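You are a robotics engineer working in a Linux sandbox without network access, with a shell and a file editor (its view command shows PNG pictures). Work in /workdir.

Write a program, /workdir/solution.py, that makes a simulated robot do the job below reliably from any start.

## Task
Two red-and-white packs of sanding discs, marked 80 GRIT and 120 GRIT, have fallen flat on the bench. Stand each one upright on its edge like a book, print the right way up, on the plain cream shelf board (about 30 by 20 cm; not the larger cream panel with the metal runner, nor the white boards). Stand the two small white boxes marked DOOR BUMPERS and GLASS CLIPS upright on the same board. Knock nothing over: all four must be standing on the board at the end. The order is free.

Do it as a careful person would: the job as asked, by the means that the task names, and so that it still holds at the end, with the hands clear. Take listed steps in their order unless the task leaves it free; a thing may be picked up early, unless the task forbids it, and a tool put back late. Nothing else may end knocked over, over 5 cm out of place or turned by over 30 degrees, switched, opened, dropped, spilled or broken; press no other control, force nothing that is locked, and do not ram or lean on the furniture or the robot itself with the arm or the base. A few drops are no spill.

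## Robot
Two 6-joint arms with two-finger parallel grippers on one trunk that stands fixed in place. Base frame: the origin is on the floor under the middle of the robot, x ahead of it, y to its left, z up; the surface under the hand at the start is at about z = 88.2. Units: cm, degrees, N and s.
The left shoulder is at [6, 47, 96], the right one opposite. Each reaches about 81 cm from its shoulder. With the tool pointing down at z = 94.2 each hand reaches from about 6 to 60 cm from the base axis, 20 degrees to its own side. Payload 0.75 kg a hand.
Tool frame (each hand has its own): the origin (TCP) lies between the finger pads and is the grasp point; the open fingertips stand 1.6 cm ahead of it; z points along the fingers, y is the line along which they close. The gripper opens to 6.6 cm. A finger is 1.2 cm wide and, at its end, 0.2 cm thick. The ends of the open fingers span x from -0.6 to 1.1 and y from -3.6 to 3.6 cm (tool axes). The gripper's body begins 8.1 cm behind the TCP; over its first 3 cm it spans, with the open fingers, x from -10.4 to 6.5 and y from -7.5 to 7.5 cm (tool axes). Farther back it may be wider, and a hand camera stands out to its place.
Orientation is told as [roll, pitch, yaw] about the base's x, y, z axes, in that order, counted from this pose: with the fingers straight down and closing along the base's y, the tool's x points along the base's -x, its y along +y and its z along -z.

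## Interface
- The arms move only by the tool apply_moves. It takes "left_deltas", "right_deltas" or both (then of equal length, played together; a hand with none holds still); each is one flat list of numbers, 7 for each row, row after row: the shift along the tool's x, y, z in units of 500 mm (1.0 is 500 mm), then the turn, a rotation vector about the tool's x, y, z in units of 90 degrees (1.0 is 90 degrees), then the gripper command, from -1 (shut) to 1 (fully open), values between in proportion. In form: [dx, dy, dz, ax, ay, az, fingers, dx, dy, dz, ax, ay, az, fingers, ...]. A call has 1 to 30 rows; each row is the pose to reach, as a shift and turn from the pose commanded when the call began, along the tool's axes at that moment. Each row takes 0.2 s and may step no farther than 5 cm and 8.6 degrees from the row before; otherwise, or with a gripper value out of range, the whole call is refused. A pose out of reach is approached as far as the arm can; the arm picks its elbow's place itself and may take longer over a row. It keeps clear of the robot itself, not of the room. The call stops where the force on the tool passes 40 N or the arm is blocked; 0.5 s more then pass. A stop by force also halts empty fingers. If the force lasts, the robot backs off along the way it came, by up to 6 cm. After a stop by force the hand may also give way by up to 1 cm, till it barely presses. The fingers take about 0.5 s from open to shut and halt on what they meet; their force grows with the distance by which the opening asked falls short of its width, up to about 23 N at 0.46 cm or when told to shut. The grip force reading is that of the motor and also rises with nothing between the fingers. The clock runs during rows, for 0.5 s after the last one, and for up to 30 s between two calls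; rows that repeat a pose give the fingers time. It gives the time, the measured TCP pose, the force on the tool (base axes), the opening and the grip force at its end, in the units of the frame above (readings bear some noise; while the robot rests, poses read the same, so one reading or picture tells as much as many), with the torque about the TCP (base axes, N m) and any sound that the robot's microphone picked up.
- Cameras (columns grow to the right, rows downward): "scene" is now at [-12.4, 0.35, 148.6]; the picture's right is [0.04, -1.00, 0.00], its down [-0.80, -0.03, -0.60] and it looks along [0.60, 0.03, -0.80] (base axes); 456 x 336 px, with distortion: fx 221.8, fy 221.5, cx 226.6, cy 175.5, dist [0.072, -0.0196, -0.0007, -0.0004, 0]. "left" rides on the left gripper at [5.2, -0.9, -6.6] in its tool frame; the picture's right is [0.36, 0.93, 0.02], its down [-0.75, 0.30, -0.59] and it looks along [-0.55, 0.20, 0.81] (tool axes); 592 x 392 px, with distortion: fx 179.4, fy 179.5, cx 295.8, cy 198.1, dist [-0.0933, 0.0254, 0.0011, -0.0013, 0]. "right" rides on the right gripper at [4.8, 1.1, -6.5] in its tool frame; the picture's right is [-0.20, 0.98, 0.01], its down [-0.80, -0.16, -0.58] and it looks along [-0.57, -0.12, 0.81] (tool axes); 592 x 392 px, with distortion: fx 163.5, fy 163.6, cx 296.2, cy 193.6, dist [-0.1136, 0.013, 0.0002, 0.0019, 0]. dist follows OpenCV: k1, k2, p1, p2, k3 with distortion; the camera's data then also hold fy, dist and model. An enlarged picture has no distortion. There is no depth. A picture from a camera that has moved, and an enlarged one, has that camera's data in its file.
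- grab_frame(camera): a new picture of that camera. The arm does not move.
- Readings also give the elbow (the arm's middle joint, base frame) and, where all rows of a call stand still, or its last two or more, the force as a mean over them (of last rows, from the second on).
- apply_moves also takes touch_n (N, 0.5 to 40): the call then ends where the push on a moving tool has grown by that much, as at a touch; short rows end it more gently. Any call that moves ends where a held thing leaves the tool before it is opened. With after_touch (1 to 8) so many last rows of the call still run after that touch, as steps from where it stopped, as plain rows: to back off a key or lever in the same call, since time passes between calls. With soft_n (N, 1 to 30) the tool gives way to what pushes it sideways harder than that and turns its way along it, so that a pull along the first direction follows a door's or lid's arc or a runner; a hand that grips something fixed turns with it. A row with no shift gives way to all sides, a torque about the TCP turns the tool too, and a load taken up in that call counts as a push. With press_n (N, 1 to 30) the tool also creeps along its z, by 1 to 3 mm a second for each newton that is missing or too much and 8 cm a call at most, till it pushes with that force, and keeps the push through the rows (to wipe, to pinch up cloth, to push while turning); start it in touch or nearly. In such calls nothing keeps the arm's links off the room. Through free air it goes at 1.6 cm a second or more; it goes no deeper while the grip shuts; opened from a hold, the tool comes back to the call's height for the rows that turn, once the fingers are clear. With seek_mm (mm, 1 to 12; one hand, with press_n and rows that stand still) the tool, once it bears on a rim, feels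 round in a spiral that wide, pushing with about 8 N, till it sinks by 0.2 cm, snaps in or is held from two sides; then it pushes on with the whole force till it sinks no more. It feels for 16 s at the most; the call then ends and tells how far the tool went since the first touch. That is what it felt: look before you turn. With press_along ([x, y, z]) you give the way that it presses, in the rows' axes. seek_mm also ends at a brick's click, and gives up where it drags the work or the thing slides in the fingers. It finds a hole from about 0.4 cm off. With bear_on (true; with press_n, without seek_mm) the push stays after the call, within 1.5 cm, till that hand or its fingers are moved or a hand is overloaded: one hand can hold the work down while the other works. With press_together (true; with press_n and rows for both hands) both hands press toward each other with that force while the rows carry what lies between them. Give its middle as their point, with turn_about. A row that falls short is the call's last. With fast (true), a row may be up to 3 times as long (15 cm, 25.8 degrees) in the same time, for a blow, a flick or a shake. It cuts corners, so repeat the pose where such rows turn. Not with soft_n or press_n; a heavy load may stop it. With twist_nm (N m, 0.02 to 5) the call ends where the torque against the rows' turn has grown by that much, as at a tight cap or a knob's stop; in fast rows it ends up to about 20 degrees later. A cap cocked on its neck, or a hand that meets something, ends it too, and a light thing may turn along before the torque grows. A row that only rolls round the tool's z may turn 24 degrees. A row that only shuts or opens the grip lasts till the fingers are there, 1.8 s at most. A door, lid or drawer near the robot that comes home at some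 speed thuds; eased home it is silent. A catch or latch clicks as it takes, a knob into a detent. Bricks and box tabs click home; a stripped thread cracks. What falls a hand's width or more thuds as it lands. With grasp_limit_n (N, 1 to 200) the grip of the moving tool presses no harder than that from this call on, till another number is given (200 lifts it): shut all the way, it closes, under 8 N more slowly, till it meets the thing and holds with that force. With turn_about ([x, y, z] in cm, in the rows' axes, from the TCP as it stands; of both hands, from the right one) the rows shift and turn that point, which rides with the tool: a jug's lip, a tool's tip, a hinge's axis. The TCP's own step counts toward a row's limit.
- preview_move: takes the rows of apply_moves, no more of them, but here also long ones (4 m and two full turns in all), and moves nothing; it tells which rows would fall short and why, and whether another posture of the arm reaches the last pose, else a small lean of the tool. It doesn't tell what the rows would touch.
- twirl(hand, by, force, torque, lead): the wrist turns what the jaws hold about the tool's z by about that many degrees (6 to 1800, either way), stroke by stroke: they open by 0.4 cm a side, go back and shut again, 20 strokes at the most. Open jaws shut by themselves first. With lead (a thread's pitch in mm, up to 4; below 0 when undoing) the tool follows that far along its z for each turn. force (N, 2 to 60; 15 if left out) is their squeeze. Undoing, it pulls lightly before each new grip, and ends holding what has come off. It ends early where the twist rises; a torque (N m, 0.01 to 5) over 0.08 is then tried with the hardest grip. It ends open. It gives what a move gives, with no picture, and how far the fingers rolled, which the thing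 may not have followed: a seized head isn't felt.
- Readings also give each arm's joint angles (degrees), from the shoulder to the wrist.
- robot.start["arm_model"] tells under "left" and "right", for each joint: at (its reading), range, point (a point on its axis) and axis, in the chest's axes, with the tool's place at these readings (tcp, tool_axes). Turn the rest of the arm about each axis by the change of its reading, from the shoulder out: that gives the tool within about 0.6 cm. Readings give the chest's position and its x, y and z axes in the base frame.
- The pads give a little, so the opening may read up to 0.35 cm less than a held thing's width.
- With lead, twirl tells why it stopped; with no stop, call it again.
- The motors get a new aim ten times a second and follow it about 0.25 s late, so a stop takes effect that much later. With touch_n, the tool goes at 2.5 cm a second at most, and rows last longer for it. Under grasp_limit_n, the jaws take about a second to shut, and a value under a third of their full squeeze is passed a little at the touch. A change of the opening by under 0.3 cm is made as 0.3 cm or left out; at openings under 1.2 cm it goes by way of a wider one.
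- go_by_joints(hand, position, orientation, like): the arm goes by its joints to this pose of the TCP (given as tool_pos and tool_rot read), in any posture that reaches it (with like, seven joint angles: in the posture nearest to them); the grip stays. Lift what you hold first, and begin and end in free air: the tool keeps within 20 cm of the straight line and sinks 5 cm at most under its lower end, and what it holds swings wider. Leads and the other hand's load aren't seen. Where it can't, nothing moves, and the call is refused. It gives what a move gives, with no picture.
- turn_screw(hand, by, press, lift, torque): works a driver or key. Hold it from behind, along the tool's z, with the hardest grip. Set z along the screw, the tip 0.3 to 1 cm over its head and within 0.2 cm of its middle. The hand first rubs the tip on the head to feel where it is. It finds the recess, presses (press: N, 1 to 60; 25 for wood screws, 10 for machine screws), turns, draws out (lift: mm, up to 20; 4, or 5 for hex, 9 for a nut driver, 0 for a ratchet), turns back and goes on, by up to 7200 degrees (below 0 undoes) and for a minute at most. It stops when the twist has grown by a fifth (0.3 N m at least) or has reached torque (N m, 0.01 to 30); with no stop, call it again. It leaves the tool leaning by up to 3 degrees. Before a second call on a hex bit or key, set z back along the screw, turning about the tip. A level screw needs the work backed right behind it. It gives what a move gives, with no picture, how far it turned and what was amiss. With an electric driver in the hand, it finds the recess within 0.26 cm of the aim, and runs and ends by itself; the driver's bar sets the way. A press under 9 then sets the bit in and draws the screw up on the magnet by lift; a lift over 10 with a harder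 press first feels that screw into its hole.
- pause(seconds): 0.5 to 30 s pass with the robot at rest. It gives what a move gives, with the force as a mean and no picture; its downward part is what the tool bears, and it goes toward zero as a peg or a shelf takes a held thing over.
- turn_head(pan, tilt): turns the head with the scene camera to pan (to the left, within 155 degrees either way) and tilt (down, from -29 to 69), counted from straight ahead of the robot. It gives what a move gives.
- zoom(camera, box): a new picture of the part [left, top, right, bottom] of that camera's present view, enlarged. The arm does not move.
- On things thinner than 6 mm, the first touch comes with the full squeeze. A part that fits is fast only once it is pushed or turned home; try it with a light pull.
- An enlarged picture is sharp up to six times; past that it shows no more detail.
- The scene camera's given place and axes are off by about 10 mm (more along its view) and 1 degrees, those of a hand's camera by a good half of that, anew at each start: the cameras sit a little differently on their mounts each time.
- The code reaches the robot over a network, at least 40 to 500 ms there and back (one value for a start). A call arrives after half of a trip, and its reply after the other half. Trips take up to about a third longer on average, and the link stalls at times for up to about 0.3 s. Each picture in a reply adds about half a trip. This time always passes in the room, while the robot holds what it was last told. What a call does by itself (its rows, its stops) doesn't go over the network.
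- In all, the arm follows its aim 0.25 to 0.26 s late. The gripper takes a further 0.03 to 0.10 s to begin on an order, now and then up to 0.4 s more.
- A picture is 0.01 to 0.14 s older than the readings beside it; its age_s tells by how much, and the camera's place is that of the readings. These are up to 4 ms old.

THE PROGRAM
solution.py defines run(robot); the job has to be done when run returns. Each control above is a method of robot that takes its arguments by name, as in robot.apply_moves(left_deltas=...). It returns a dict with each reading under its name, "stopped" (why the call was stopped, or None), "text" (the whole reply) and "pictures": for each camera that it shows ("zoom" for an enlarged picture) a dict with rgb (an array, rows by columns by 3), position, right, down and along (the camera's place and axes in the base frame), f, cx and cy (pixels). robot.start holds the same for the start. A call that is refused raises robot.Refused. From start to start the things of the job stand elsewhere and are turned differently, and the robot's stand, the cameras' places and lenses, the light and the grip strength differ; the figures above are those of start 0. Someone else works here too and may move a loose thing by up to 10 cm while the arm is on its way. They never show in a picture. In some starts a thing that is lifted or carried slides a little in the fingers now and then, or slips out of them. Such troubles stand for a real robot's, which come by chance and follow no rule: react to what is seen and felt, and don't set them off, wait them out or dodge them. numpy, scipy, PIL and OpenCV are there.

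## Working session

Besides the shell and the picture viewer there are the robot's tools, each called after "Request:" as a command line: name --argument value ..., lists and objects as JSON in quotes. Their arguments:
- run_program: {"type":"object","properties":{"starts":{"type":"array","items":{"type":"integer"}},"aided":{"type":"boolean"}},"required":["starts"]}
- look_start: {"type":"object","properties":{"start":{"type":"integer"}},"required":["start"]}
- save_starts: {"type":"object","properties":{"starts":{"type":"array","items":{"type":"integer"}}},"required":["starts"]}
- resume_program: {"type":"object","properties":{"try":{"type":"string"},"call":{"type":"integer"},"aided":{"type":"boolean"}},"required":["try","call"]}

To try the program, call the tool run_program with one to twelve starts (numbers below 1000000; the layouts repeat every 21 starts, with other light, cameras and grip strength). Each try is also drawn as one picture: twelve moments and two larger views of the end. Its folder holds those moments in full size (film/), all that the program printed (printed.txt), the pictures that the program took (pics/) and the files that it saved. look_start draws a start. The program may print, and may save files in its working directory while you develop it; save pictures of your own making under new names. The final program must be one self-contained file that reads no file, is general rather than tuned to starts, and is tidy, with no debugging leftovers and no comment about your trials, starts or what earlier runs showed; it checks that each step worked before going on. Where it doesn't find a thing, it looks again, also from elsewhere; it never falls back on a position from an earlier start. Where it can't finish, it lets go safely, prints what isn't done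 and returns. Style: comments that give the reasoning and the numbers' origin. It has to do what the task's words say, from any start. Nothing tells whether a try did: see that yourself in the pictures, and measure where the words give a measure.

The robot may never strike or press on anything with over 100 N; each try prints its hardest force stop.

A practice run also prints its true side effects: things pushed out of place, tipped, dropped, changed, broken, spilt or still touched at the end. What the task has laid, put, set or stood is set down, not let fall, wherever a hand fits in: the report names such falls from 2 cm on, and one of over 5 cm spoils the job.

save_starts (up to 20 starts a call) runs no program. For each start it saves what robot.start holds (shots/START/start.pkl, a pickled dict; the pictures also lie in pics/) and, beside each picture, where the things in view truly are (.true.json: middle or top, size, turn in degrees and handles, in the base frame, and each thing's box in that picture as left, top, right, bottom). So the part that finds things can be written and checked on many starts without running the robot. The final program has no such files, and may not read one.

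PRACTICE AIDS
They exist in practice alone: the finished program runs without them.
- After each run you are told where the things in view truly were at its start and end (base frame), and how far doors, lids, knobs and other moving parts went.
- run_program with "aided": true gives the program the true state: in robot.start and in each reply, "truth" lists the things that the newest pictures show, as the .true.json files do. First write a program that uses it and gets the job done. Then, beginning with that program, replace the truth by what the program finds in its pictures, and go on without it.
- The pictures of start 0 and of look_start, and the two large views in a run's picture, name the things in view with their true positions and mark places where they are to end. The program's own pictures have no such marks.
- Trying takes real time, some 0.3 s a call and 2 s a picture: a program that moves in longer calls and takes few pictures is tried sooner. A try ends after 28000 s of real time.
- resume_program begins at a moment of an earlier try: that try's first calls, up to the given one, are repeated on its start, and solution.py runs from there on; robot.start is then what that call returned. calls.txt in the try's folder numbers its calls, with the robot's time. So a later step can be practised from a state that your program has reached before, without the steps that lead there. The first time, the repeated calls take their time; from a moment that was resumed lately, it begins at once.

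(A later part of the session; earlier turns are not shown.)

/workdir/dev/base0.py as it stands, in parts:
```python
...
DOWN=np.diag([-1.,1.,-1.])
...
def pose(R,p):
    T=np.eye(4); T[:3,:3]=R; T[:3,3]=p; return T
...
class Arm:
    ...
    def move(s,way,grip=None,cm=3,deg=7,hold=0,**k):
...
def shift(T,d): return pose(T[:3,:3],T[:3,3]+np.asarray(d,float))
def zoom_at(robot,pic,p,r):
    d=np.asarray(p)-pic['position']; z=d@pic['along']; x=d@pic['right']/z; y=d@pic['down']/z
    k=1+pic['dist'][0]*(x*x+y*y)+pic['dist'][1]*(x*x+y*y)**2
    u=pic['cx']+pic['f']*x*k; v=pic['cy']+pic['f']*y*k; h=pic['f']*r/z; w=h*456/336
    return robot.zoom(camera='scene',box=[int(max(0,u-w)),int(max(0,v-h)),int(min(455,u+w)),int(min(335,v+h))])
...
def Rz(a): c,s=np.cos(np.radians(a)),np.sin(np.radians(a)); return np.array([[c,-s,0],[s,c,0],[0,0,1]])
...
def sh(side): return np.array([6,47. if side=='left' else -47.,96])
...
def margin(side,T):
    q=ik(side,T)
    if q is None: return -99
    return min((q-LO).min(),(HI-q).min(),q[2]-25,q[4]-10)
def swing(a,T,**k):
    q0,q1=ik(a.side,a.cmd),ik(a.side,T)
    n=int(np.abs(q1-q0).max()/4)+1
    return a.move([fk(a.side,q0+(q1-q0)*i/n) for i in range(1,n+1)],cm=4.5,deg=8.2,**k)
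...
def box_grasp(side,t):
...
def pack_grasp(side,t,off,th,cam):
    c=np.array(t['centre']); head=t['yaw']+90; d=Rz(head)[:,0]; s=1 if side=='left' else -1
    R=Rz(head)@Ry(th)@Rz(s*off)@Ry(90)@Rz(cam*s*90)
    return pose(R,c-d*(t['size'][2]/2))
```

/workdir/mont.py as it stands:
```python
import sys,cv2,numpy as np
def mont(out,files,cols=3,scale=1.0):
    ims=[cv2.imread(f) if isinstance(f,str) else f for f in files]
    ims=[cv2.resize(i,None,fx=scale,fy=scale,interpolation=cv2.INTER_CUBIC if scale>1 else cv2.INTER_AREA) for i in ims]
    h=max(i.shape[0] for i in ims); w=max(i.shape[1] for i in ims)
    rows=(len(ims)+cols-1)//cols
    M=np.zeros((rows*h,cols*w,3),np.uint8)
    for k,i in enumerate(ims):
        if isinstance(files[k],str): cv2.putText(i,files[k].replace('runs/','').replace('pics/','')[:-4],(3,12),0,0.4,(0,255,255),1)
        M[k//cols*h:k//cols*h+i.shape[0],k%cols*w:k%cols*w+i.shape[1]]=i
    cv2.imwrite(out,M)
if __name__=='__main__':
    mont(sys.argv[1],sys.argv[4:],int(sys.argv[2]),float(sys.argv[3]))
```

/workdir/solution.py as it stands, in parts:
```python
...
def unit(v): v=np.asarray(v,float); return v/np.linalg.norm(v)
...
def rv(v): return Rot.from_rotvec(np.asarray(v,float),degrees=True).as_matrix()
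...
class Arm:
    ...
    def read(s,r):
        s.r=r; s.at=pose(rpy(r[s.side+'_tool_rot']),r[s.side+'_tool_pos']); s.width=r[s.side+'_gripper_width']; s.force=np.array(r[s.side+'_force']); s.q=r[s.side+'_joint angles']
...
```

```bash
cd /workdir; cat dev/base0.py - > solution.py <<'E'
def run(robot):
    L=Arm(robot,'left'); R=Arm(robot,'right'); log=[]
    def keep(tag,r,a=None):
        p=list(r['pictures'].values())[0]
        log.append(dict(tag=tag,pic=p,truth=r.get('truth'),at=None if a is None else a.at.copy(),cmd=None if a is None else a.cmd.copy(),side=a and a.side,width=a and a.width)); return r
    park={'left':pose(Rz(10)@DOWN,[30,55,118]),'right':pose(Rz(-10)@DOWN,[30,-55,118])}
    for a in (L,R):
        a.move(shift(a.cmd,[0,0,116-a.cmd[2,3]])); swing(a,park[a.side])
    robot.turn_head(pan=0,tilt=48)
    r=keep('scene',robot.grab_frame(camera='scene')); pic=r['pictures']['scene']; T=r['truth']
    keep('over',zoom_at(robot,pic,[43,0,88],44))
    by=[t for t in T if t['name']=='adjustable shelf'][0]['centre'][1]
    for t in T:
        if t['name']=='adjustable shelf': keep('zboard',zoom_at(robot,pic,t['centre'],19))
        if t['name']=='sanding disc pack': keep('zpack',zoom_at(robot,pic,t['centre'],13))
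        if t['name']=='hardware kit box': keep('zbox',zoom_at(robot,pic,t['centre'],12))
    for a in (L,R):
        mine=[t for t in T if 'centre' in t and (t['centre'][1]>by)==(a is L)]
        t=[t for t in mine if t['name']=='hardware kit box'][0]
        _,m,al,dy,G,d=box_grasp(a.side,t); s=np.sin(np.radians(al))
        swing(a,shift(G,[0,0,12]-7*d*s)); keep('box_hi',robot.grab_frame(camera=a.side),a)
        a.move(shift(G,[0,0,5.5]-2*d*s)); keep('box_lo',robot.grab_frame(camera=a.side),a)
        a.move(shift(G,[0,0,12]-7*d*s))
        t=[t for t in mine if t['name']=='sanding disc pack'][0]
        G=pack_grasp(a.side,t,30,15,-1); d=Rz(t['yaw']+90)[:,0]
        swing(a,shift(G,[0,0,18]-4*d))
        a.move(shift(G,[0,0,6]-4*d),grip=-1,hold=2); keep('pack_hi',robot.grab_frame(camera=a.side),a)
        r=a.move(shift(G,[0,0,1]-4*d),grip=1,hold=2); keep('pack_lo',robot.grab_frame(camera=a.side),a)
        print(a.side[0],(a.at-a.cmd)[:3,3].round(1),[k for k in r if k not in robot.start and 'allow' not in k])
    pickle.dump(log,open('log.pkl','wb'))
E
```

```text
(no output)
```

Request:
run_program --starts '[0,2,4,7]' --aided true

```text
start 0: the program crashed; ended at 14 s after 7 calls; force stops 0; side effects: none; picture: runs/007_start0/film.png
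truly, at the start (base frame, cm): sanding disc pack middle [27.4, 27.3, 89.8], turned -73.0 degrees; adjustable shelf middle [38.8, -1.0, 89.1], turned 95.0 degrees; sanding disc pack middle [28.4, -27.9, 89.8], turned -88.0 degrees; hardware kit box middle [43.8, -24.6, 94.1], turned -91.0 degrees; hardware kit box middle [57.2, 21.5, 94.1], turned -32.0 degrees; hinge mounting plate middle [60.5, -5.6, 90.3], slid to -0.0 (shut 0.0, open 1.2); impact driver direction switch middle [64.6, -39.3, 111.3], turned to -25.0 degrees (shut -25.0, open 25.0); impact driver middle [69.1, -38.4, 101.8], turned 12.0 degrees; cabinet side panel middle [68.7, -10.2, 89.1], turned -88.0 degrees; impact driver trigger middle [68.7, -38.5, 103.0], slid to -0.0 (shut 0.0, open 0.8)
truly, at the end (base frame, cm): 
truly, parts that move: hinge mounting plate slides from 0 (shut) to 12 (open) mm: -0 at the start, -0 to -0 on the way, -0 at the end; impact driver direction switch turns from -25 (shut) to 25 (open) degrees: -25 at the start, -25 to -25 on the way, -25 at the end; impact driver trigger slides from 0 (shut) to 8 (open) mm: -0 at the start, -0 to -0 on the way, -0 at the end
Traceback (most recent call last):
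  File "solution.py", line 98, in run
    by=[t for t in T if t['name']=='adjustable shelf'][0]['centre'][1]
       ~~~~~~~~~~~~~~~~~~~~~~~~~~~~~~~~~~~~~~~~~~~~~~~^^^
IndexError: list index out of range

start 2: the program crashed; ended at 1 s after 1 calls; force stops 0; side effects: none; picture: runs/007_start2/film.png
truly, at the start (base frame, cm): sanding disc pack middle [36.6, 20.0, 89.5], turned -89.0 degrees; adjustable shelf middle [51.8, -9.9, 89.0], turned -86.0 degrees; sanding disc pack middle [41.6, -34.6, 89.5], turned -84.0 degrees; hardware kit box middle [56.9, -33.8, 93.6], turned -155.0 degrees; hardware kit box middle [69.5, 13.5, 93.6], turned 13.0 degrees
truly, at the end (base frame, cm): sanding disc pack middle [36.6, 20.0, 89.5], turned -89.0 degrees; adjustable shelf middle [51.8, -9.9, 89.0], turned -86.0 degrees; sanding disc pack middle [41.6, -34.6, 89.5], turned -84.0 degrees; hardware kit box middle [56.9, -33.8, 93.6], turned -155.0 degrees; hardware kit box middle [69.5, 13.5, 93.6], turned 13.0 degrees
Traceback (most recent call last):
  File "solution.py", line 94, in run
    a.move(shift(a.cmd,[0,0,116-a.cmd[2,3]])); swing(a,park[a.side])
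                                               ~~~~~^^^^^^^^^^^^^^^^
  File "solution.py", line 68, in swing
    n=int(np.abs(q1-q0).max()/4)+1
                 ~~^~~
TypeError: unsupported operand type(s) for -: 'float' and 'NoneType'

start 4: the program crashed; ended at 12 s after 7 calls; force stops 0; side effects: none; picture: runs/007_start4/film.png
truly, at the start (base frame, cm): sanding disc pack middle [27.8, 18.8, 88.6], turned -91.0 degrees; adjustable shelf middle [34.0, -6.5, 88.1], turned 91.0 degrees; sanding disc pack middle [26.7, -35.2, 88.6], turned -91.0 degrees; hardware kit box middle [42.5, -29.2, 92.3], turned -70.0 degrees; hardware kit box middle [54.3, 19.9, 92.3], turned 4.0 degrees; hinge mounting plate middle [58.3, -15.6, 89.3], slid to -0.0 (shut 0.0, open 1.2); cabinet side panel middle [67.3, -18.6, 88.1], turned -77.0 degrees
truly, at the end (base frame, cm): 
truly, parts that move: hinge mounting plate slides from 0 (shut) to 12 (open) mm: -0 at the start, -0 to -0 on the way, -0 at the end
Traceback (most recent call last):
  File "solution.py", line 98, in run
    by=[t for t in T if t['name']=='adjustable shelf'][0]['centre'][1]
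       ~~~~~~~~~~~~~~~~~~~~~~~~~~~~~~~~~~~~~~~~~~~~~~~^^^
IndexError: list index out of range

start 7: the program crashed; ended at 36 s after 23 calls; force stops 0; side effects: none; picture: runs/007_start7/film.png
truly, at the start (base frame, cm): sanding disc pack middle [37.7, 36.5, 89.2], turned -96.0 degrees; adjustable shelf middle [40.3, 8.6, 88.5], turned -95.0 degrees; sanding disc pack middle [32.1, -17.2, 89.2], turned -96.0 degrees; hardware kit box middle [75.9, 24.5, 93.0], turned 3.0 degrees; hardware kit box middle [50.2, -14.1, 93.0], turned 167.0 degrees; hinge mounting plate middle [64.3, -3.3, 89.7], slid to -0.0 (shut 0.0, open 1.2)
truly, at the end (base frame, cm): sanding disc pack middle [37.7, 36.5, 89.2], turned -96.0 degrees; adjustable shelf middle [40.3, 8.6, 88.5], turned -95.0 degrees; sanding disc pack middle [32.1, -17.2, 89.2], turned -96.0 degrees; hardware kit box middle [75.9, 24.5, 93.0], turned 3.0 degrees; hardware kit box middle [50.2, -14.1, 93.0], turned 167.0 degrees; slab drawer front middle [40.4, -66.1, 88.6], turned -138.0 degrees; cabinet knob middle [54.2, -50.1, 88.9], turned -47.0 degrees; cabinet knob middle [58.7, -54.5, 88.9], turned -91.0 degrees; impact driver direction switch middle [66.6, -34.2, 110.7], turned to -25.0 degrees (shut -25.0, open 25.0)
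truly, parts that move: hinge mounting plate slides from 0 (shut) to 12 (open) mm: -0 at the start, -0 to -0 on the way, -0 at the end; cordless drill direction switch turns from -25 (shut) to 25 (open) degrees: -25 at the start, -25 to -25 on the way, -25 at the end; impact driver direction switch turns from -25 (shut) to 25 (open) degrees: -25 at the start, -25 to -25 on the way, -25 at the end; toggle clamp lever turns from 0 (shut) to 80 (open) degrees: 80 at the start, 80 to 80 on the way, 80 at the end; back hinge plate screw slides from 0 (shut) to 12 (open) mm: 0 at the start, 0 to 0 on the way, 0 at the end; front hinge plate screw slides from 0 (shut) to 12 (open) mm: 0 at the start, 0 to 0 on the way, 0 at the end; drawer runner rail slides from 0 (shut) to 12 (open) mm: -0 at the start, -0 to -0 on the way, -0 at the end; right dowel slides from 0 (shut) to 14 (open) mm: -0 at the start, -0 to -0 on the way, -0 at the end
l [ 0.2 -0.2  0.4] ['left_mean force', 'right_mean force']
Traceback (most recent call last):
  File "solution.py", line 107, in run
    swing(a,shift(G,[0,0,12]-7*d*s)); keep('box_hi',robot.grab_frame(camera=a.side),a)
    ~~~~~^^^^^^^^^^^^^^^^^^^^^^^^^^^
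  File "solution.py", line 68, in swing
    n=int(np.abs(q1-q0).max()/4)+1
                 ~~^~~
TypeError: unsupported operand type(s) for -: 'NoneType' and 'float'
```

```bash
cd /workdir; python3 - <<'E'
s=open('solution.py').read()
s=s.replace("def run(robot):","""def lean(side,T):
    out=unit((T[:3,3]-sh(side))); ax=unit(np.cross(T[:3,2],out))
    for a in range(0,80,2):
        U=pose(rv(ax*a)@T[:3,:3],T[:3,3])
        if margin(side,U)>2: return U
    return U
def run(robot):""")
s=s.replace("a.move(shift(a.cmd,[0,0,116-a.cmd[2,3]]))","a.move(lean(a.side,shift(a.cmd,[0,0,113-a.cmd[2,3]])))")
s=s.replace("T=r['truth']","T=robot.start['truth']")
s=s.replace("shift(G,[0,0,12]-7*d*s)","lean(a.side,shift(G,[0,0,10]-6*d*s))").replace("shift(G,[0,0,5.5]-2*d*s)","lean(a.side,shift(G,[0,0,5.5]-2*d*s))")
open('solution.py','w').write(s)
E
```

```text
(no output)
```

Request:
run_program --starts '[0,1,2,3,4,5,6,7,8,9]' --aided true

```text
start 0: the program ran to its end; ended at 49 s after 33 calls; force stops 0; side effects: none; picture: runs/008_start0/film.png
truly, at the start (base frame, cm): sanding disc pack middle [27.4, 27.3, 89.8], turned -73.0 degrees; adjustable shelf middle [38.8, -1.0, 89.1], turned 95.0 degrees; sanding disc pack middle [28.4, -27.9, 89.8], turned -88.0 degrees; hardware kit box middle [43.8, -24.6, 94.1], turned -91.0 degrees; hardware kit box middle [57.2, 21.5, 94.1], turned -32.0 degrees; hinge mounting plate middle [60.5, -5.6, 90.3], slid to -0.0 (shut 0.0, open 1.2); impact driver direction switch middle [64.6, -39.3, 111.3], turned to -25.0 degrees (shut -25.0, open 25.0); impact driver middle [69.1, -38.4, 101.8], turned 12.0 degrees; cabinet side panel middle [68.7, -10.2, 89.1], turned -88.0 degrees; impact driver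 trigger middle [68.7, -38.5, 103.0], slid to -0.0 (shut 0.0, open 0.8)
truly, at the end (base frame, cm): sanding disc pack middle [27.4, 27.3, 89.8], turned -73.0 degrees; adjustable shelf middle [38.8, -1.0, 89.1], turned 95.0 degrees; sanding disc pack middle [28.4, -27.9, 89.8], turned -88.0 degrees; hardware kit box middle [43.8, -24.6, 94.1], turned -91.0 degrees; hardware kit box middle [57.2, 21.5, 94.1], turned -32.0 degrees
truly, parts that move: hinge mounting plate slides from 0 (shut) to 12 (open) mm: -0 at the start, -0 to -0 on the way, -0 at the end; impact driver direction switch turns from -25 (shut) to 25 (open) degrees: -25 at the start, -25 to -25 on the way, -25 at the end; impact driver trigger slides from 0 (shut) to 8 (open) mm: -0 at the start, -0 to -0 on the way, -0 at the end; toggle clamp lever turns from 0 (shut) to 80 (open) degrees: 80 at the start, 80 to 80 on the way, 80 at the end; cordless drill direction switch turns from -25 (shut) to 25 (open) degrees: -25 at the start, -25 to -25 on the way, -25 at the end; front hinge plate screw slides from 0 (shut) to 12 (open) mm: 0 at the start, 0 to 0 on the way, 0 at the end; drawer runner rail slides from 0 (shut) to 12 (open) mm: -0 at the start, -0 to -0 on the way, -0 at the end; right runner screw slides from 0 (shut) to 12 (open) mm: 0 at the start, 0 to 0 on the way, 0 at the end
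l [ 0.6 -1.  -0. ] ['left_mean force', 'right_mean force']
r [0.1 0.3 0.5] ['left_mean force', 'right_mean force']

start 1: the program ran to its end; ended at 59 s after 34 calls; force stops 0; side effects: none; picture: runs/008_start1/film.png
truly, at the start (base frame, cm): sanding disc pack middle [33.2, 23.6, 90.3], turned -96.0 degrees; adjustable shelf middle [39.5, -3.4, 89.6], turned 90.0 degrees; sanding disc pack middle [27.6, -30.1, 90.3], turned -96.0 degrees; hardware kit box middle [63.9, 17.3, 93.8], turned -27.0 degrees; hardware kit box middle [44.6, -29.9, 93.8], turned 135.0 degrees; hinge mounting plate middle [66.0, -4.9, 90.8], slid to -0.0 (shut 0.0, open 1.2); impact driver middle [66.9, -46.8, 102.3], turned 4.0 degrees
truly, at the end (base frame, cm): sanding disc pack middle [42.1, 20.0, 90.3], turned -99.0 degrees; adjustable shelf middle [39.5, -3.4, 89.6], turned 90.0 degrees; sanding disc pack middle [27.6, -30.1, 90.3], turned -96.0 degrees; hardware kit box middle [63.9, 17.3, 93.8], turned -27.0 degrees; hardware kit box middle [44.6, -29.9, 93.8], turned 135.0 degrees
truly, parts that move: hinge mounting plate slides from 0 (shut) to 12 (open) mm: -0 at the start, -0 to -0 on the way, -0 at the end; impact driver direction switch turns from -25 (shut) to 25 (open) degrees: -25 at the start, -25 to -25 on the way, -25 at the end; cordless drill direction switch turns from -25 (shut) to 25 (open) degrees: -25 at the start, -25 to -25 on the way, -25 at the end; impact driver trigger slides from 0 (shut) to 8 (open) mm: -0 at the start, -0 to -0 on the way, -0 at the end; toggle clamp lever turns from 0 (shut) to 80 (open) degrees: 80 at the start, 80 to 80 on the way, 80 at the end; drawer runner rail slides from 0 (shut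) to 12 (open) mm: -0 at the start, -0 to -0 on the way, -0 at the end; front hinge plate screw slides from 0 (shut) to 12 (open) mm: 0 at the start, 0 to 0 on the way, 0 at the end; back hinge plate screw slides from 0 (shut) to 12 (open) mm: 0 at the start, 0 to 0 on the way, 0 at the end
l [ 0.1 -0.3  0.5] ['left_mean force', 'right_mean force']
r [0.2 0.4 0.3] ['left_mean force', 'right_mean force']

start 2: the program ran to its end; ended at 54 s after 34 calls; force stops 0; side effects: none; picture: runs/008_start2/film.png
truly, at the start (base frame, cm): sanding disc pack middle [36.6, 20.0, 89.5], turned -89.0 degrees; adjustable shelf middle [51.8, -9.9, 89.0], turned -86.0 degrees; sanding disc pack middle [41.6, -34.6, 89.5], turned -84.0 degrees; hardware kit box middle [56.9, -33.8, 93.6], turned -155.0 degrees; hardware kit box middle [69.5, 13.5, 93.6], turned 13.0 degrees
truly, at the end (base frame, cm): sanding disc pack middle [36.6, 20.0, 89.5], turned -89.0 degrees; adjustable shelf middle [51.8, -9.9, 89.0], turned -86.0 degrees; sanding disc pack middle [41.6, -34.6, 89.5], turned -84.0 degrees; hardware kit box middle [56.9, -33.8, 93.6], turned -155.0 degrees; hardware kit box middle [69.5, 13.5, 93.6], turned 13.0 degrees; cabinet knob middle [71.5, -50.8, 89.5], turned -117.0 degrees; cabinet knob middle [65.6, -61.5, 89.5], turned -131.0 degrees
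truly, parts that move: cordless drill direction switch turns from -25 (shut) to 25 (open) degrees: -25 at the start, -25 to -25 on the way, -25 at the end; hinge mounting plate slides from 0 (shut) to 12 (open) mm: -0 at the start, -0 to -0 on the way, -0 at the end; toggle clamp lever turns from 0 (shut) to 80 (open) degrees: 80 at the start, 80 to 80 on the way, 80 at the end; left runner screw slides from 0 (shut) to 12 (open) mm: 12 at the start, 12 to 12 on the way, 12 at the end; drawer runner rail slides from 0 (shut) to 12 (open) mm: -0 at the start, -0 to -0 on the way, -0 at the end; cordless drill trigger slides from 0 (shut) to 8 (open) mm: -0 at the start, -0 to -0 on the way, -0 at the end; right dowel slides from 0 (shut) to 14 (open) mm: -0 at the start, -0 to -0 on the way, -0 at the end; left dowel slides from 0 (shut) to 14 (open) mm: -0 at the start, -0 to -0 on the way, -0 at the end
l [ 0.  -0.3  0.9] ['left_mean force', 'right_mean force']
r [0.2 0.1 0.3] ['left_mean force', 'right_mean force']

start 3: the program ran to its end; ended at 49 s after 34 calls; force stops 0; side effects: none; picture: runs/008_start3/film.png
truly, at the start (base frame, cm): sanding disc pack middle [38.1, 27.1, 89.9], turned -94.0 degrees; adjustable shelf middle [49.8, -0.1, 89.3], turned -88.0 degrees; sanding disc pack middle [34.8, -26.8, 89.9], turned -94.0 degrees; hardware kit box middle [48.8, -31.0, 93.9], turned -180.0 degrees; hardware kit box middle [60.1, 28.2, 93.9], turned 155.0 degrees
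truly, at the end (base frame, cm): sanding disc pack middle [43.8, 27.0, 89.9], turned -93.0 degrees; adjustable shelf middle [49.8, -0.1, 89.3], turned -88.0 degrees; sanding disc pack middle [34.8, -26.8, 89.9], turned -94.0 degrees; hardware kit box middle [48.8, -31.0, 93.9], turned -180.0 degrees; hardware kit box middle [60.1, 28.2, 93.9], turned 155.0 degrees; cabinet knob middle [55.4, -50.6, 89.9], turned -68.0 degrees
truly, parts that move: cordless drill direction switch turns from -25 (shut) to 25 (open) degrees: -25 at the start, -25 to -25 on the way, -25 at the end; impact driver direction switch turns from -25 (shut) to 25 (open) degrees: -25 at the start, -25 to -25 on the way, -25 at the end; cordless drill trigger slides from 0 (shut) to 8 (open) mm: -0 at the start, -0 to -0 on the way, -0 at the end; toggle clamp lever turns from 0 (shut) to 80 (open) degrees: 80 at the start, 80 to 80 on the way, 80 at the end; hinge mounting plate slides from 0 (shut) to 12 (open) mm: -0 at the start, -0 to -0 on the way, -0 at the end; right dowel slides from 0 (shut) to 14 (open) mm: -0 at the start, -0 to -0 on the way, -0 at the end; drawer runner rail slides from 0 (shut) to 12 (open) mm: -0 at the start, -0 to -0 on the way, -0 at the end; impact driver trigger slides from 0 (shut) to 8 (open) mm: -0 at the start, -0 to -0 on the way, -0 at the end
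l [ 0.1 -0.2  0.5] ['left_mean force', 'right_mean force']
r [0.  0.4 0.6] ['left_mean force', 'right_mean force']

start 4: the program ran to its end; ended at 47 s after 33 calls; force stops 0; side effects: none; picture: runs/008_start4/film.png
truly, at the start (base frame, cm): sanding disc pack middle [27.8, 18.8, 88.6], turned -91.0 degrees; adjustable shelf middle [34.0, -6.5, 88.1], turned 91.0 degrees; sanding disc pack middle [26.7, -35.2, 88.6], turned -91.0 degrees; hardware kit box middle [42.5, -29.2, 92.3], turned -70.0 degrees; hardware kit box middle [54.3, 19.9, 92.3], turned 4.0 degrees; hinge mounting plate middle [58.3, -15.6, 89.3], slid to -0.0 (shut 0.0, open 1.2); cabinet side panel middle [67.3, -18.6, 88.1], turned -77.0 degrees
truly, at the end (base frame, cm): sanding disc pack middle [27.8, 18.8, 88.6], turned -91.0 degrees; adjustable shelf middle [34.0, -6.5, 88.1], turned 91.0 degrees; sanding disc pack middle [26.7, -35.2, 88.6], turned -91.0 degrees; hardware kit box middle [42.5, -29.2, 92.3], turned -70.0 degrees; hardware kit box middle [54.3, 19.9, 92.3], turned 4.0 degrees
truly, parts that move: hinge mounting plate slides from 0 (shut) to 12 (open) mm: -0 at the start, -0 to -0 on the way, -0 at the end; cordless drill direction switch turns from -25 (shut) to 25 (open) degrees: -25 at the start, -25 to -25 on the way, -25 at the end; toggle clamp lever turns from 0 (shut) to 80 (open) degrees: 80 at the start, 80 to 80 on the way, 80 at the end; impact driver direction switch turns from -25 (shut) to 25 (open) degrees: -25 at the start, -25 to -25 on the way, -25 at the end; left runner screw slides from 0 (shut) to 12 (open) mm: 12 at the start, 12 to 12 on the way, 12 at the end; left dowel slides from 0 (shut) to 14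 (open) mm: -0 at the start, -0 to -0 on the way, -0 at the end; cordless drill trigger slides from 0 (shut) to 8 (open) mm: -0 at the start, -0 to -0 on the way, -0 at the end; drawer runner rail slides from 0 (shut) to 12 (open) mm: -0 at the start, -0 to -0 on the way, -0 at the end
l [-0.1 -0.3  0.6] ['left_mean force', 'right_mean force']
r [0.  0.4 0.3] ['left_mean force', 'right_mean force']

start 5: the program ran to its end; ended at 56 s after 34 calls; force stops 0; side effects: none; picture: runs/008_start5/film.png
truly, at the start (base frame, cm): sanding disc pack middle [34.1, 33.1, 88.7], turned -95.0 degrees; adjustable shelf middle [42.4, 4.7, 88.0], turned -89.0 degrees; sanding disc pack middle [29.6, -20.7, 88.7], turned -95.0 degrees; hardware kit box middle [51.1, -30.0, 92.5], turned 161.0 degrees; hardware kit box middle [67.4, 24.9, 92.5], turned 41.0 degrees
truly, at the end (base frame, cm): sanding disc pack middle [34.1, 33.1, 88.7], turned -95.0 degrees; adjustable shelf middle [42.4, 4.7, 88.0], turned -89.0 degrees; sanding disc pack middle [29.6, -20.7, 88.7], turned -95.0 degrees; hardware kit box middle [51.1, -30.0, 92.5], turned 161.0 degrees; hardware kit box middle [67.4, 24.9, 92.5], turned 41.0 degrees; cabinet knob middle [51.4, -43.3, 88.5], turned -70.0 degrees
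truly, parts that move: hinge mounting plate slides from 0 (shut) to 12 (open) mm: -0 at the start, -0 to -0 on the way, -0 at the end; toggle clamp lever turns from 0 (shut) to 80 (open) degrees: 80 at the start, 80 to 80 on the way, 80 at the end; cordless drill direction switch turns from -25 (shut) to 25 (open) degrees: -25 at the start, -25 to -25 on the way, -25 at the end; impact driver direction switch turns from -25 (shut) to 25 (open) degrees: -25 at the start, -25 to -25 on the way, -25 at the end; drawer runner rail slides from 0 (shut) to 12 (open) mm: -0 at the start, -0 to -0 on the way, -0 at the end; cordless drill trigger slides from 0 (shut) to 8 (open) mm: -0 at the start, -0 to -0 on the way, -0 at the end; right dowel slides from 0 (shut) to 14 (open) mm: -0 at the start, -0 to -0 on the way, -0 at the end; impact driver trigger slides from 0 (shut) to 8 (open) mm: -0 at the start, -0 to -0 on the way, -0 at the end
l [ 0.1 -0.5  0.4] ['left_mean force', 'right_mean force']
r [0.1 0.3 0.5] ['left_mean force', 'right_mean force']

start 6: the program ran to its end; ended at 60 s after 34 calls; force stops 0; side effects: none; picture: runs/008_start6/film.png
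truly, at the start (base frame, cm): sanding disc pack middle [28.4, 24.0, 88.8], turned -89.0 degrees; adjustable shelf middle [37.5, -3.1, 88.1], turned -5.0 degrees; sanding disc pack middle [29.0, -30.0, 88.8], turned -89.0 degrees; hardware kit box middle [55.9, 19.3, 92.8], turned 134.0 degrees; hardware kit box middle [47.9, -19.6, 92.8], turned -17.0 degrees; hinge mounting plate middle [63.9, -7.8, 89.3], slid to -0.0 (shut 0.0, open 1.2); impact driver middle [69.6, -41.2, 100.9], turned 11.0 degrees
truly, at the end (base frame, cm): sanding disc pack middle [28.4, 24.0, 88.8], turned -89.0 degrees; adjustable shelf middle [37.5, -3.1, 88.1], turned -5.0 degrees; sanding disc pack middle [29.0, -30.0, 88.8], turned -89.0 degrees; hardware kit box middle [55.9, 19.3, 92.8], turned 134.0 degrees; hardware kit box middle [47.9, -19.6, 92.8], turned -17.0 degrees
truly, parts that move: hinge mounting plate slides from 0 (shut) to 12 (open) mm: -0 at the start, -0 to -0 on the way, -0 at the end; cordless drill direction switch turns from -25 (shut) to 25 (open) degrees: -25 at the start, -25 to -25 on the way, -25 at the end; impact driver trigger slides from 0 (shut) to 8 (open) mm: -0 at the start, -0 to -0 on the way, -0 at the end; impact driver direction switch turns from -25 (shut) to 25 (open) degrees: -25 at the start, -25 to -25 on the way, -25 at the end; cordless drill trigger slides from 0 (shut) to 8 (open) mm: -0 at the start, -0 to -0 on the way, -0 at the end; toggle clamp lever turns from 0 (shut) to 80 (open) degrees: 80 at the start, 80 to 80 on the way, 80 at the end; front hinge plate screw slides from 0 (shut) to 12 (open) mm: 0 at the start, 0 to 0 on the way, 0 at the end; back hinge plate screw slides from 0 (shut) to 12 (open) mm: 0 at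 the start, 0 to 0 on the way, 0 at the end
l [ 0.1 -0.3  0.6] ['left_mean force', 'right_mean force']
r [0.2 0.1 0.4] ['left_mean force', 'right_mean force']

start 7: the program ran to its end; ended at 58 s after 34 calls; force stops 0; side effects: none; picture: runs/008_start7/film.png
truly, at the start (base frame, cm): sanding disc pack middle [37.7, 36.5, 89.2], turned -96.0 degrees; adjustable shelf middle [40.3, 8.6, 88.5], turned -95.0 degrees; sanding disc pack middle [32.1, -17.2, 89.2], turned -96.0 degrees; hardware kit box middle [75.9, 24.5, 93.0], turned 3.0 degrees; hardware kit box middle [50.2, -14.1, 93.0], turned 167.0 degrees; hinge mounting plate middle [64.3, -3.3, 89.7], slid to -0.0 (shut 0.0, open 1.2)
truly, at the end (base frame, cm): sanding disc pack middle [37.7, 36.5, 89.2], turned -96.0 degrees; adjustable shelf middle [40.3, 8.6, 88.5], turned -95.0 degrees; sanding disc pack middle [38.3, -23.4, 89.2], turned -97.0 degrees; hardware kit box middle [75.9, 24.5, 93.0], turned 3.0 degrees; hardware kit box middle [50.2, -14.1, 93.0], turned 167.0 degrees; front hinge plate screw middle [61.7, -3.3, 91.0], slid to 0.0 (shut 0.0, open 1.2); hinge mounting plate middle [64.3, -3.3, 89.7], slid to -0.0 (shut 0.0, open 1.2)
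truly, parts that move: hinge mounting plate slides from 0 (shut) to 12 (open) mm: -0 at the start, -0 to -0 on the way, -0 at the end; cordless drill direction switch turns from -25 (shut) to 25 (open) degrees: -25 at the start, -25 to -25 on the way, -25 at the end; impact driver direction switch turns from -25 (shut) to 25 (open) degrees: -25 at the start, -25 to -25 on the way, -25 at the end; toggle clamp lever turns from 0 (shut) to 80 (open) degrees: 80 at the start, 80 to 80 on the way, 80 at the end; back hinge plate screw slides from 0 (shut) to 12 (open) mm: 0 at the start, 0 to 0 on the way, 0 at the end; front hinge plate screw slides from 0 (shut) to 12 (open) mm: 0 at the start, 0 to 0 on the way, 0 at the end; drawer runner rail slides from 0 (shut) to 12 (open) mm: -0 at the start, -0 to -0 on the way, -0 at the end; right dowel slides from 0 (shut) to 14 (open) mm: -0 at the start, -0 to -0 on the way, -0 at the end
l [ 0.3 -0.3  0.3] ['left_mean force', 'right_mean force']
r [0.1 0.3 0.7] ['left_mean force', 'right_mean force']

start 8: the program ran to its end; ended at 59 s after 33 calls; force stops 1, the hardest at 40 N; side effects: none; picture: runs/008_start8/film.png
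truly, at the start (base frame, cm): sanding disc pack middle [36.3, 27.5, 90.6], turned -80.0 degrees; adjustable shelf middle [41.2, -7.1, 89.9], turned 1.0 degrees; sanding disc pack middle [31.2, -26.6, 90.6], turned -94.0 degrees; hardware kit box middle [55.9, 24.8, 94.5], turned 56.0 degrees; hardware kit box middle [45.6, -28.3, 94.5], turned -71.0 degrees
truly, at the end (base frame, cm): sanding disc pack middle [36.3, 27.5, 90.6], turned -80.0 degrees; adjustable shelf middle [41.2, -7.1, 89.9], turned 1.0 degrees; sanding disc pack middle [31.2, -26.6, 90.6], turned -94.0 degrees; hardware kit box middle [55.9, 24.8, 94.5], turned 56.0 degrees; hardware kit box middle [45.6, -28.3, 94.5], turned -71.0 degrees; cabinet knob middle [52.1, -54.8, 90.4], turned -53.0 degrees
truly, parts that move: cordless drill direction switch turns from -25 (shut) to 25 (open) degrees: -25 at the start, -25 to -25 on the way, -25 at the end; impact driver direction switch turns from -25 (shut) to 25 (open) degrees: -25 at the start, -25 to -25 on the way, -25 at the end; toggle clamp lever turns from 0 (shut) to 80 (open) degrees: 80 at the start, 80 to 80 on the way, 80 at the end; hinge mounting plate slides from 0 (shut) to 12 (open) mm: -0 at the start, -0 to -0 on the way, -0 at the end; cordless drill trigger slides from 0 (shut) to 8 (open) mm: -0 at the start, -0 to -0 on the way, -0 at the end; drawer runner rail slides from 0 (shut) to 12 (open) mm: -0 at the start, -0 to -0 on the way, -0 at the end; right runner screw slides from 0 (shut) to 12 (open) mm: 0 at the start, 0 to 0 on the way, 0 at the end
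STOP stopped in row 2 (left hand): the force on the tool passed its limit at 40 N (the readings are from after the stop); the commanded pose is now the measured one
l [ 0.3 -0.3  0.5] ['left_mean force', 'right_mean force', 'stops so far']
r [0.5 0.3 0.1] ['left_mean force', 'right_mean force', 'stops so far']

start 9: the program ran to its end; ended at 60 s after 33 calls; force stops 0; side effects: none; picture: runs/008_start9/film.png
truly, at the start (base frame, cm): sanding disc pack middle [33.4, 32.9, 88.7], turned -88.0 degrees; adjustable shelf middle [40.0, 3.0, 88.1], turned -93.0 degrees; sanding disc pack middle [35.0, -21.1, 88.7], turned -88.0 degrees; hardware kit box middle [63.0, 21.7, 92.4], turned -128.0 degrees; hardware kit box middle [54.0, -28.2, 92.4], turned -116.0 degrees; hinge mounting plate middle [67.0, -0.2, 89.4], slid to -0.0 (shut 0.0, open 1.2)
truly, at the end (base frame, cm): sanding disc pack middle [33.4, 32.9, 88.7], turned -88.0 degrees; adjustable shelf middle [40.0, 3.0, 88.1], turned -93.0 degrees; sanding disc pack middle [35.0, -21.1, 88.7], turned -88.0 degrees; hardware kit box middle [63.0, 21.7, 92.4], turned -128.0 degrees; hardware kit box middle [54.0, -28.2, 92.4], turned -116.0 degrees; cabinet knob middle [59.3, -43.4, 88.7], turned -130.0 degrees
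truly, parts that move: hinge mounting plate slides from 0 (shut) to 12 (open) mm: -0 at the start, -0 to -0 on the way, -0 at the end; cordless drill direction switch turns from -25 (shut) to 25 (open) degrees: -25 at the start, -25 to -25 on the way, -25 at the end; drawer runner rail slides from 0 (shut) to 12 (open) mm: -0 at the start, -0 to -0 on the way, -0 at the end; toggle clamp lever turns from 0 (shut) to 80 (open) degrees: 80 at the start, 80 to 80 on the way, 80 at the end; cordless drill trigger slides from 0 (shut) to 8 (open) mm: -0 at the start, -0 to -0 on the way, -0 at the end; impact driver direction switch turns from -25 (shut) to 25 (open) degrees: -25 at the start, -25 to -25 on the way, -25 at the end; impact driver trigger slides from 0 (shut) to 8 (open) mm: -0 at the start, -0 to -0 on the way, -0 at the end
l [ 0.1 -0.3  0.2] ['left_mean force', 'right_mean force']
r [0.2 0.3 0.7] ['left_mean force', 'right_mean force']
```

```bash
cd /workdir; cat runs/008_start8/calls.txt | tr '\n' ';'; python3 -c "
import pickle,cv2
from mont import mont
ims=[]
for s in (8,2,7):
    L=pickle.load(open(f'runs/008_start{s}/log.pkl','rb'))
    for e in L:
        if e['side']=='left':
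            ims.append(e['pic']['rgb'][:,:,::-1].copy()); print(s,e['tag'],e['at'][:3,3],e['at'][:3,2].round(2),e['pic']['f'])
mont('v/a.png',ims,4,0.8)
"
```

```text
1 1.0 s apply_moves;2 5.8 s apply_moves;3 6.7 s apply_moves;4 11.4 s apply_moves;5 12.7 s turn_head;6 12.9 s grab_frame;7 13.2 s zoom;8 13.6 s zoom;9 13.9 s zoom;10 14.2 s zoom;11 14.5 s zoom;12 14.8 s zoom;13 20.6 s apply_moves;14 20.8 s grab_frame;15 22.1 s apply_moves;16 22.3 s grab_frame;17 23.6 s apply_moves;18 30.4 s apply_moves;19 37.1 s apply_moves;20 39.2 s apply_moves;21 39.5 s grab_frame;22 41.1 s apply_moves;23 41.5 s grab_frame;24 46.2 s apply_moves;25 46.4 s grab_frame;26 47.6 s apply_moves;27 47.8 s grab_frame;28 49.0 s apply_moves;29 54.8 s apply_moves;30 56.7 s apply_moves;31 57.0 s grab_frame;32 58.6 s apply_moves;33 59.0 s grab_frame;8 box_hi [ 53.74  22.14 108.57] [ 0.35  0.28 -0.89] 182.7
8 box_lo [ 54.81  23.17 104.22] [ 0.24  0.34 -0.91] 182.7
8 pack_hi [25.32 25.42 96.73] [ 0.73  0.64 -0.22] 182.7
8 pack_lo [25.56 25.21 92.1 ] [ 0.74  0.64 -0.22] 182.7
2 box_hi [ 62.34  12.39 107.76] [ 0.87  0.21 -0.44] 203.5
2 box_lo [ 65.74  12.85 103.3 ] [ 0.87  0.2  -0.44] 203.5
2 pack_hi [26.01 19.47 96.35] [ 0.83  0.51 -0.23] 203.5
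2 pack_lo [26.08 19.55 91.41] [ 0.83  0.51 -0.23] 203.5
7 box_hi [ 69.14  24.48 106.69] [ 0.81  0.05 -0.58] 154.8
7 box_lo [ 72.38  24.28 102.16] [ 0.81  0.05 -0.58] 154.8
7 pack_hi [27.26 37.47 95.5 ] [ 0.88  0.41 -0.22] 154.8
7 pack_lo [27.41 37.28 90.54] [ 0.89  0.41 -0.22] 154.8
```

View /workdir/v/a.png

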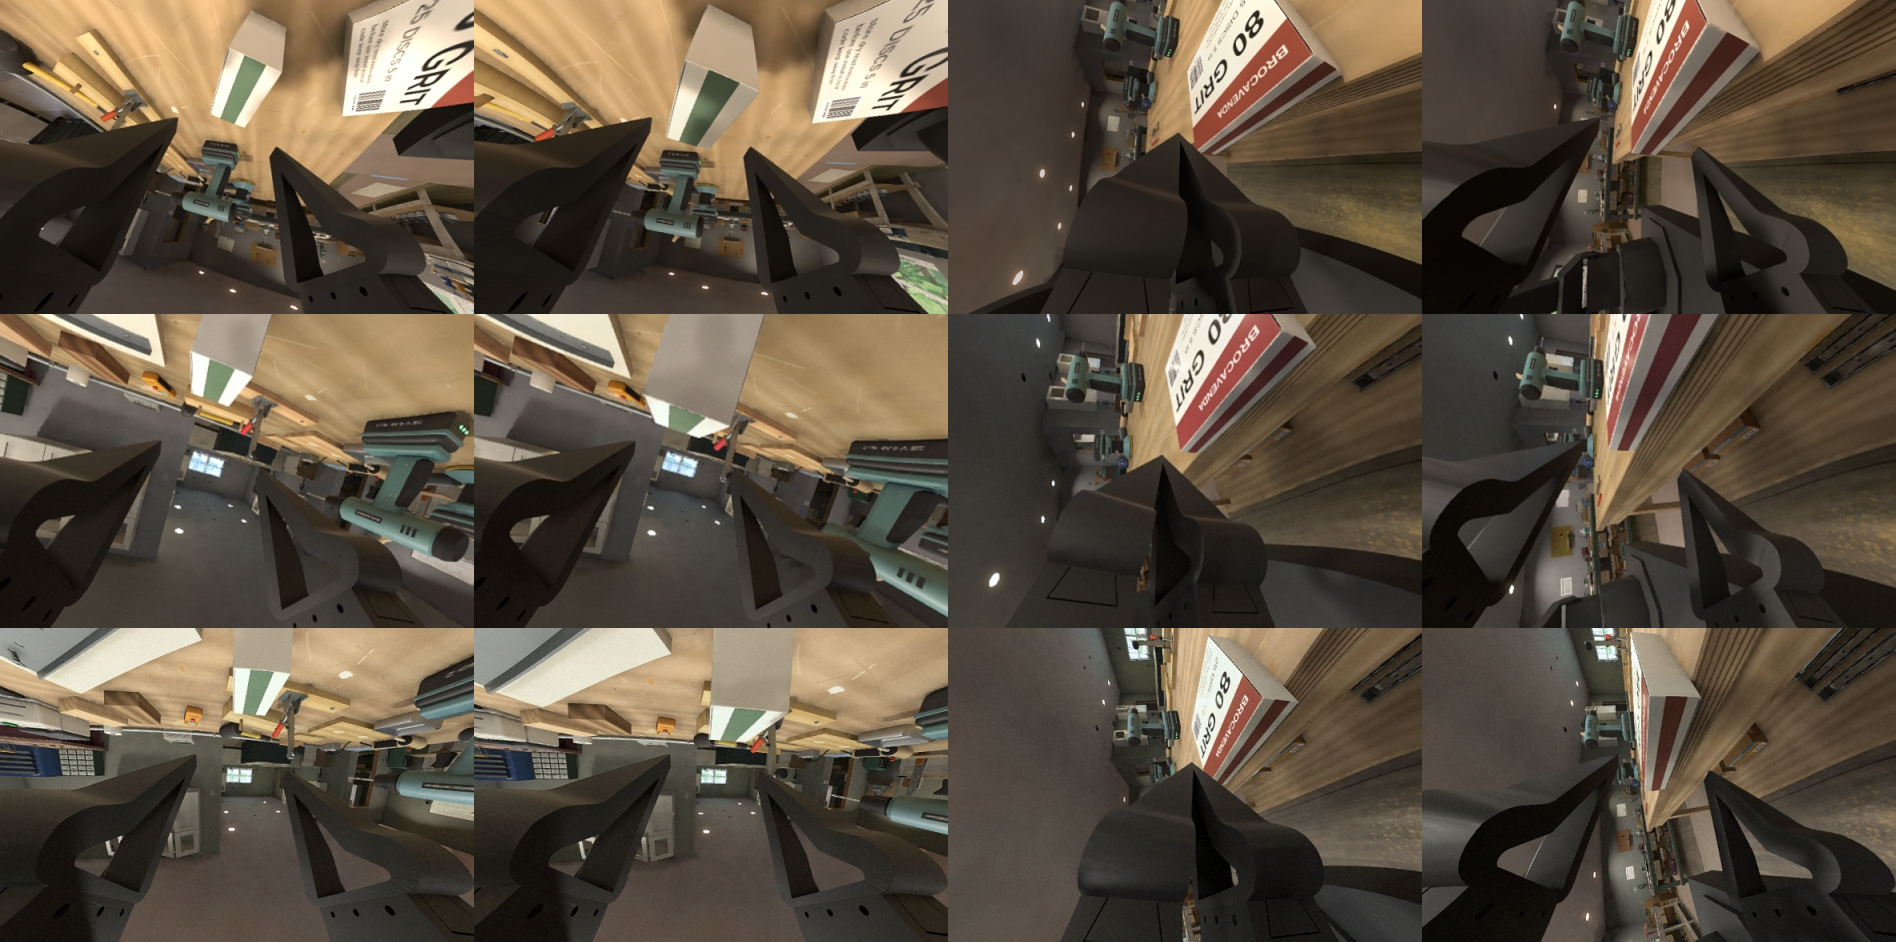

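```bash
cd /workdir; python3 -c "
import pickle,cv2
from mont import mont
ims=[]
for s in range(1,10):
    L=pickle.load(open(f'runs/008_start{s}/log.pkl','rb'))
    for e in L:
        if e['tag']=='over':
            ims.append(e['pic']['rgb'][:,:,::-1].copy())
for s in (4,7,9):
    L=pickle.load(open(f'runs/008_start{s}/log.pkl','rb'))
    ims.append([e for e in L if e['tag']=='zbox'][0]['pic']['rgb'][:,:,::-1].copy())
mont('v/a.png',ims,4,1)
"
```

```text
(no output)
```

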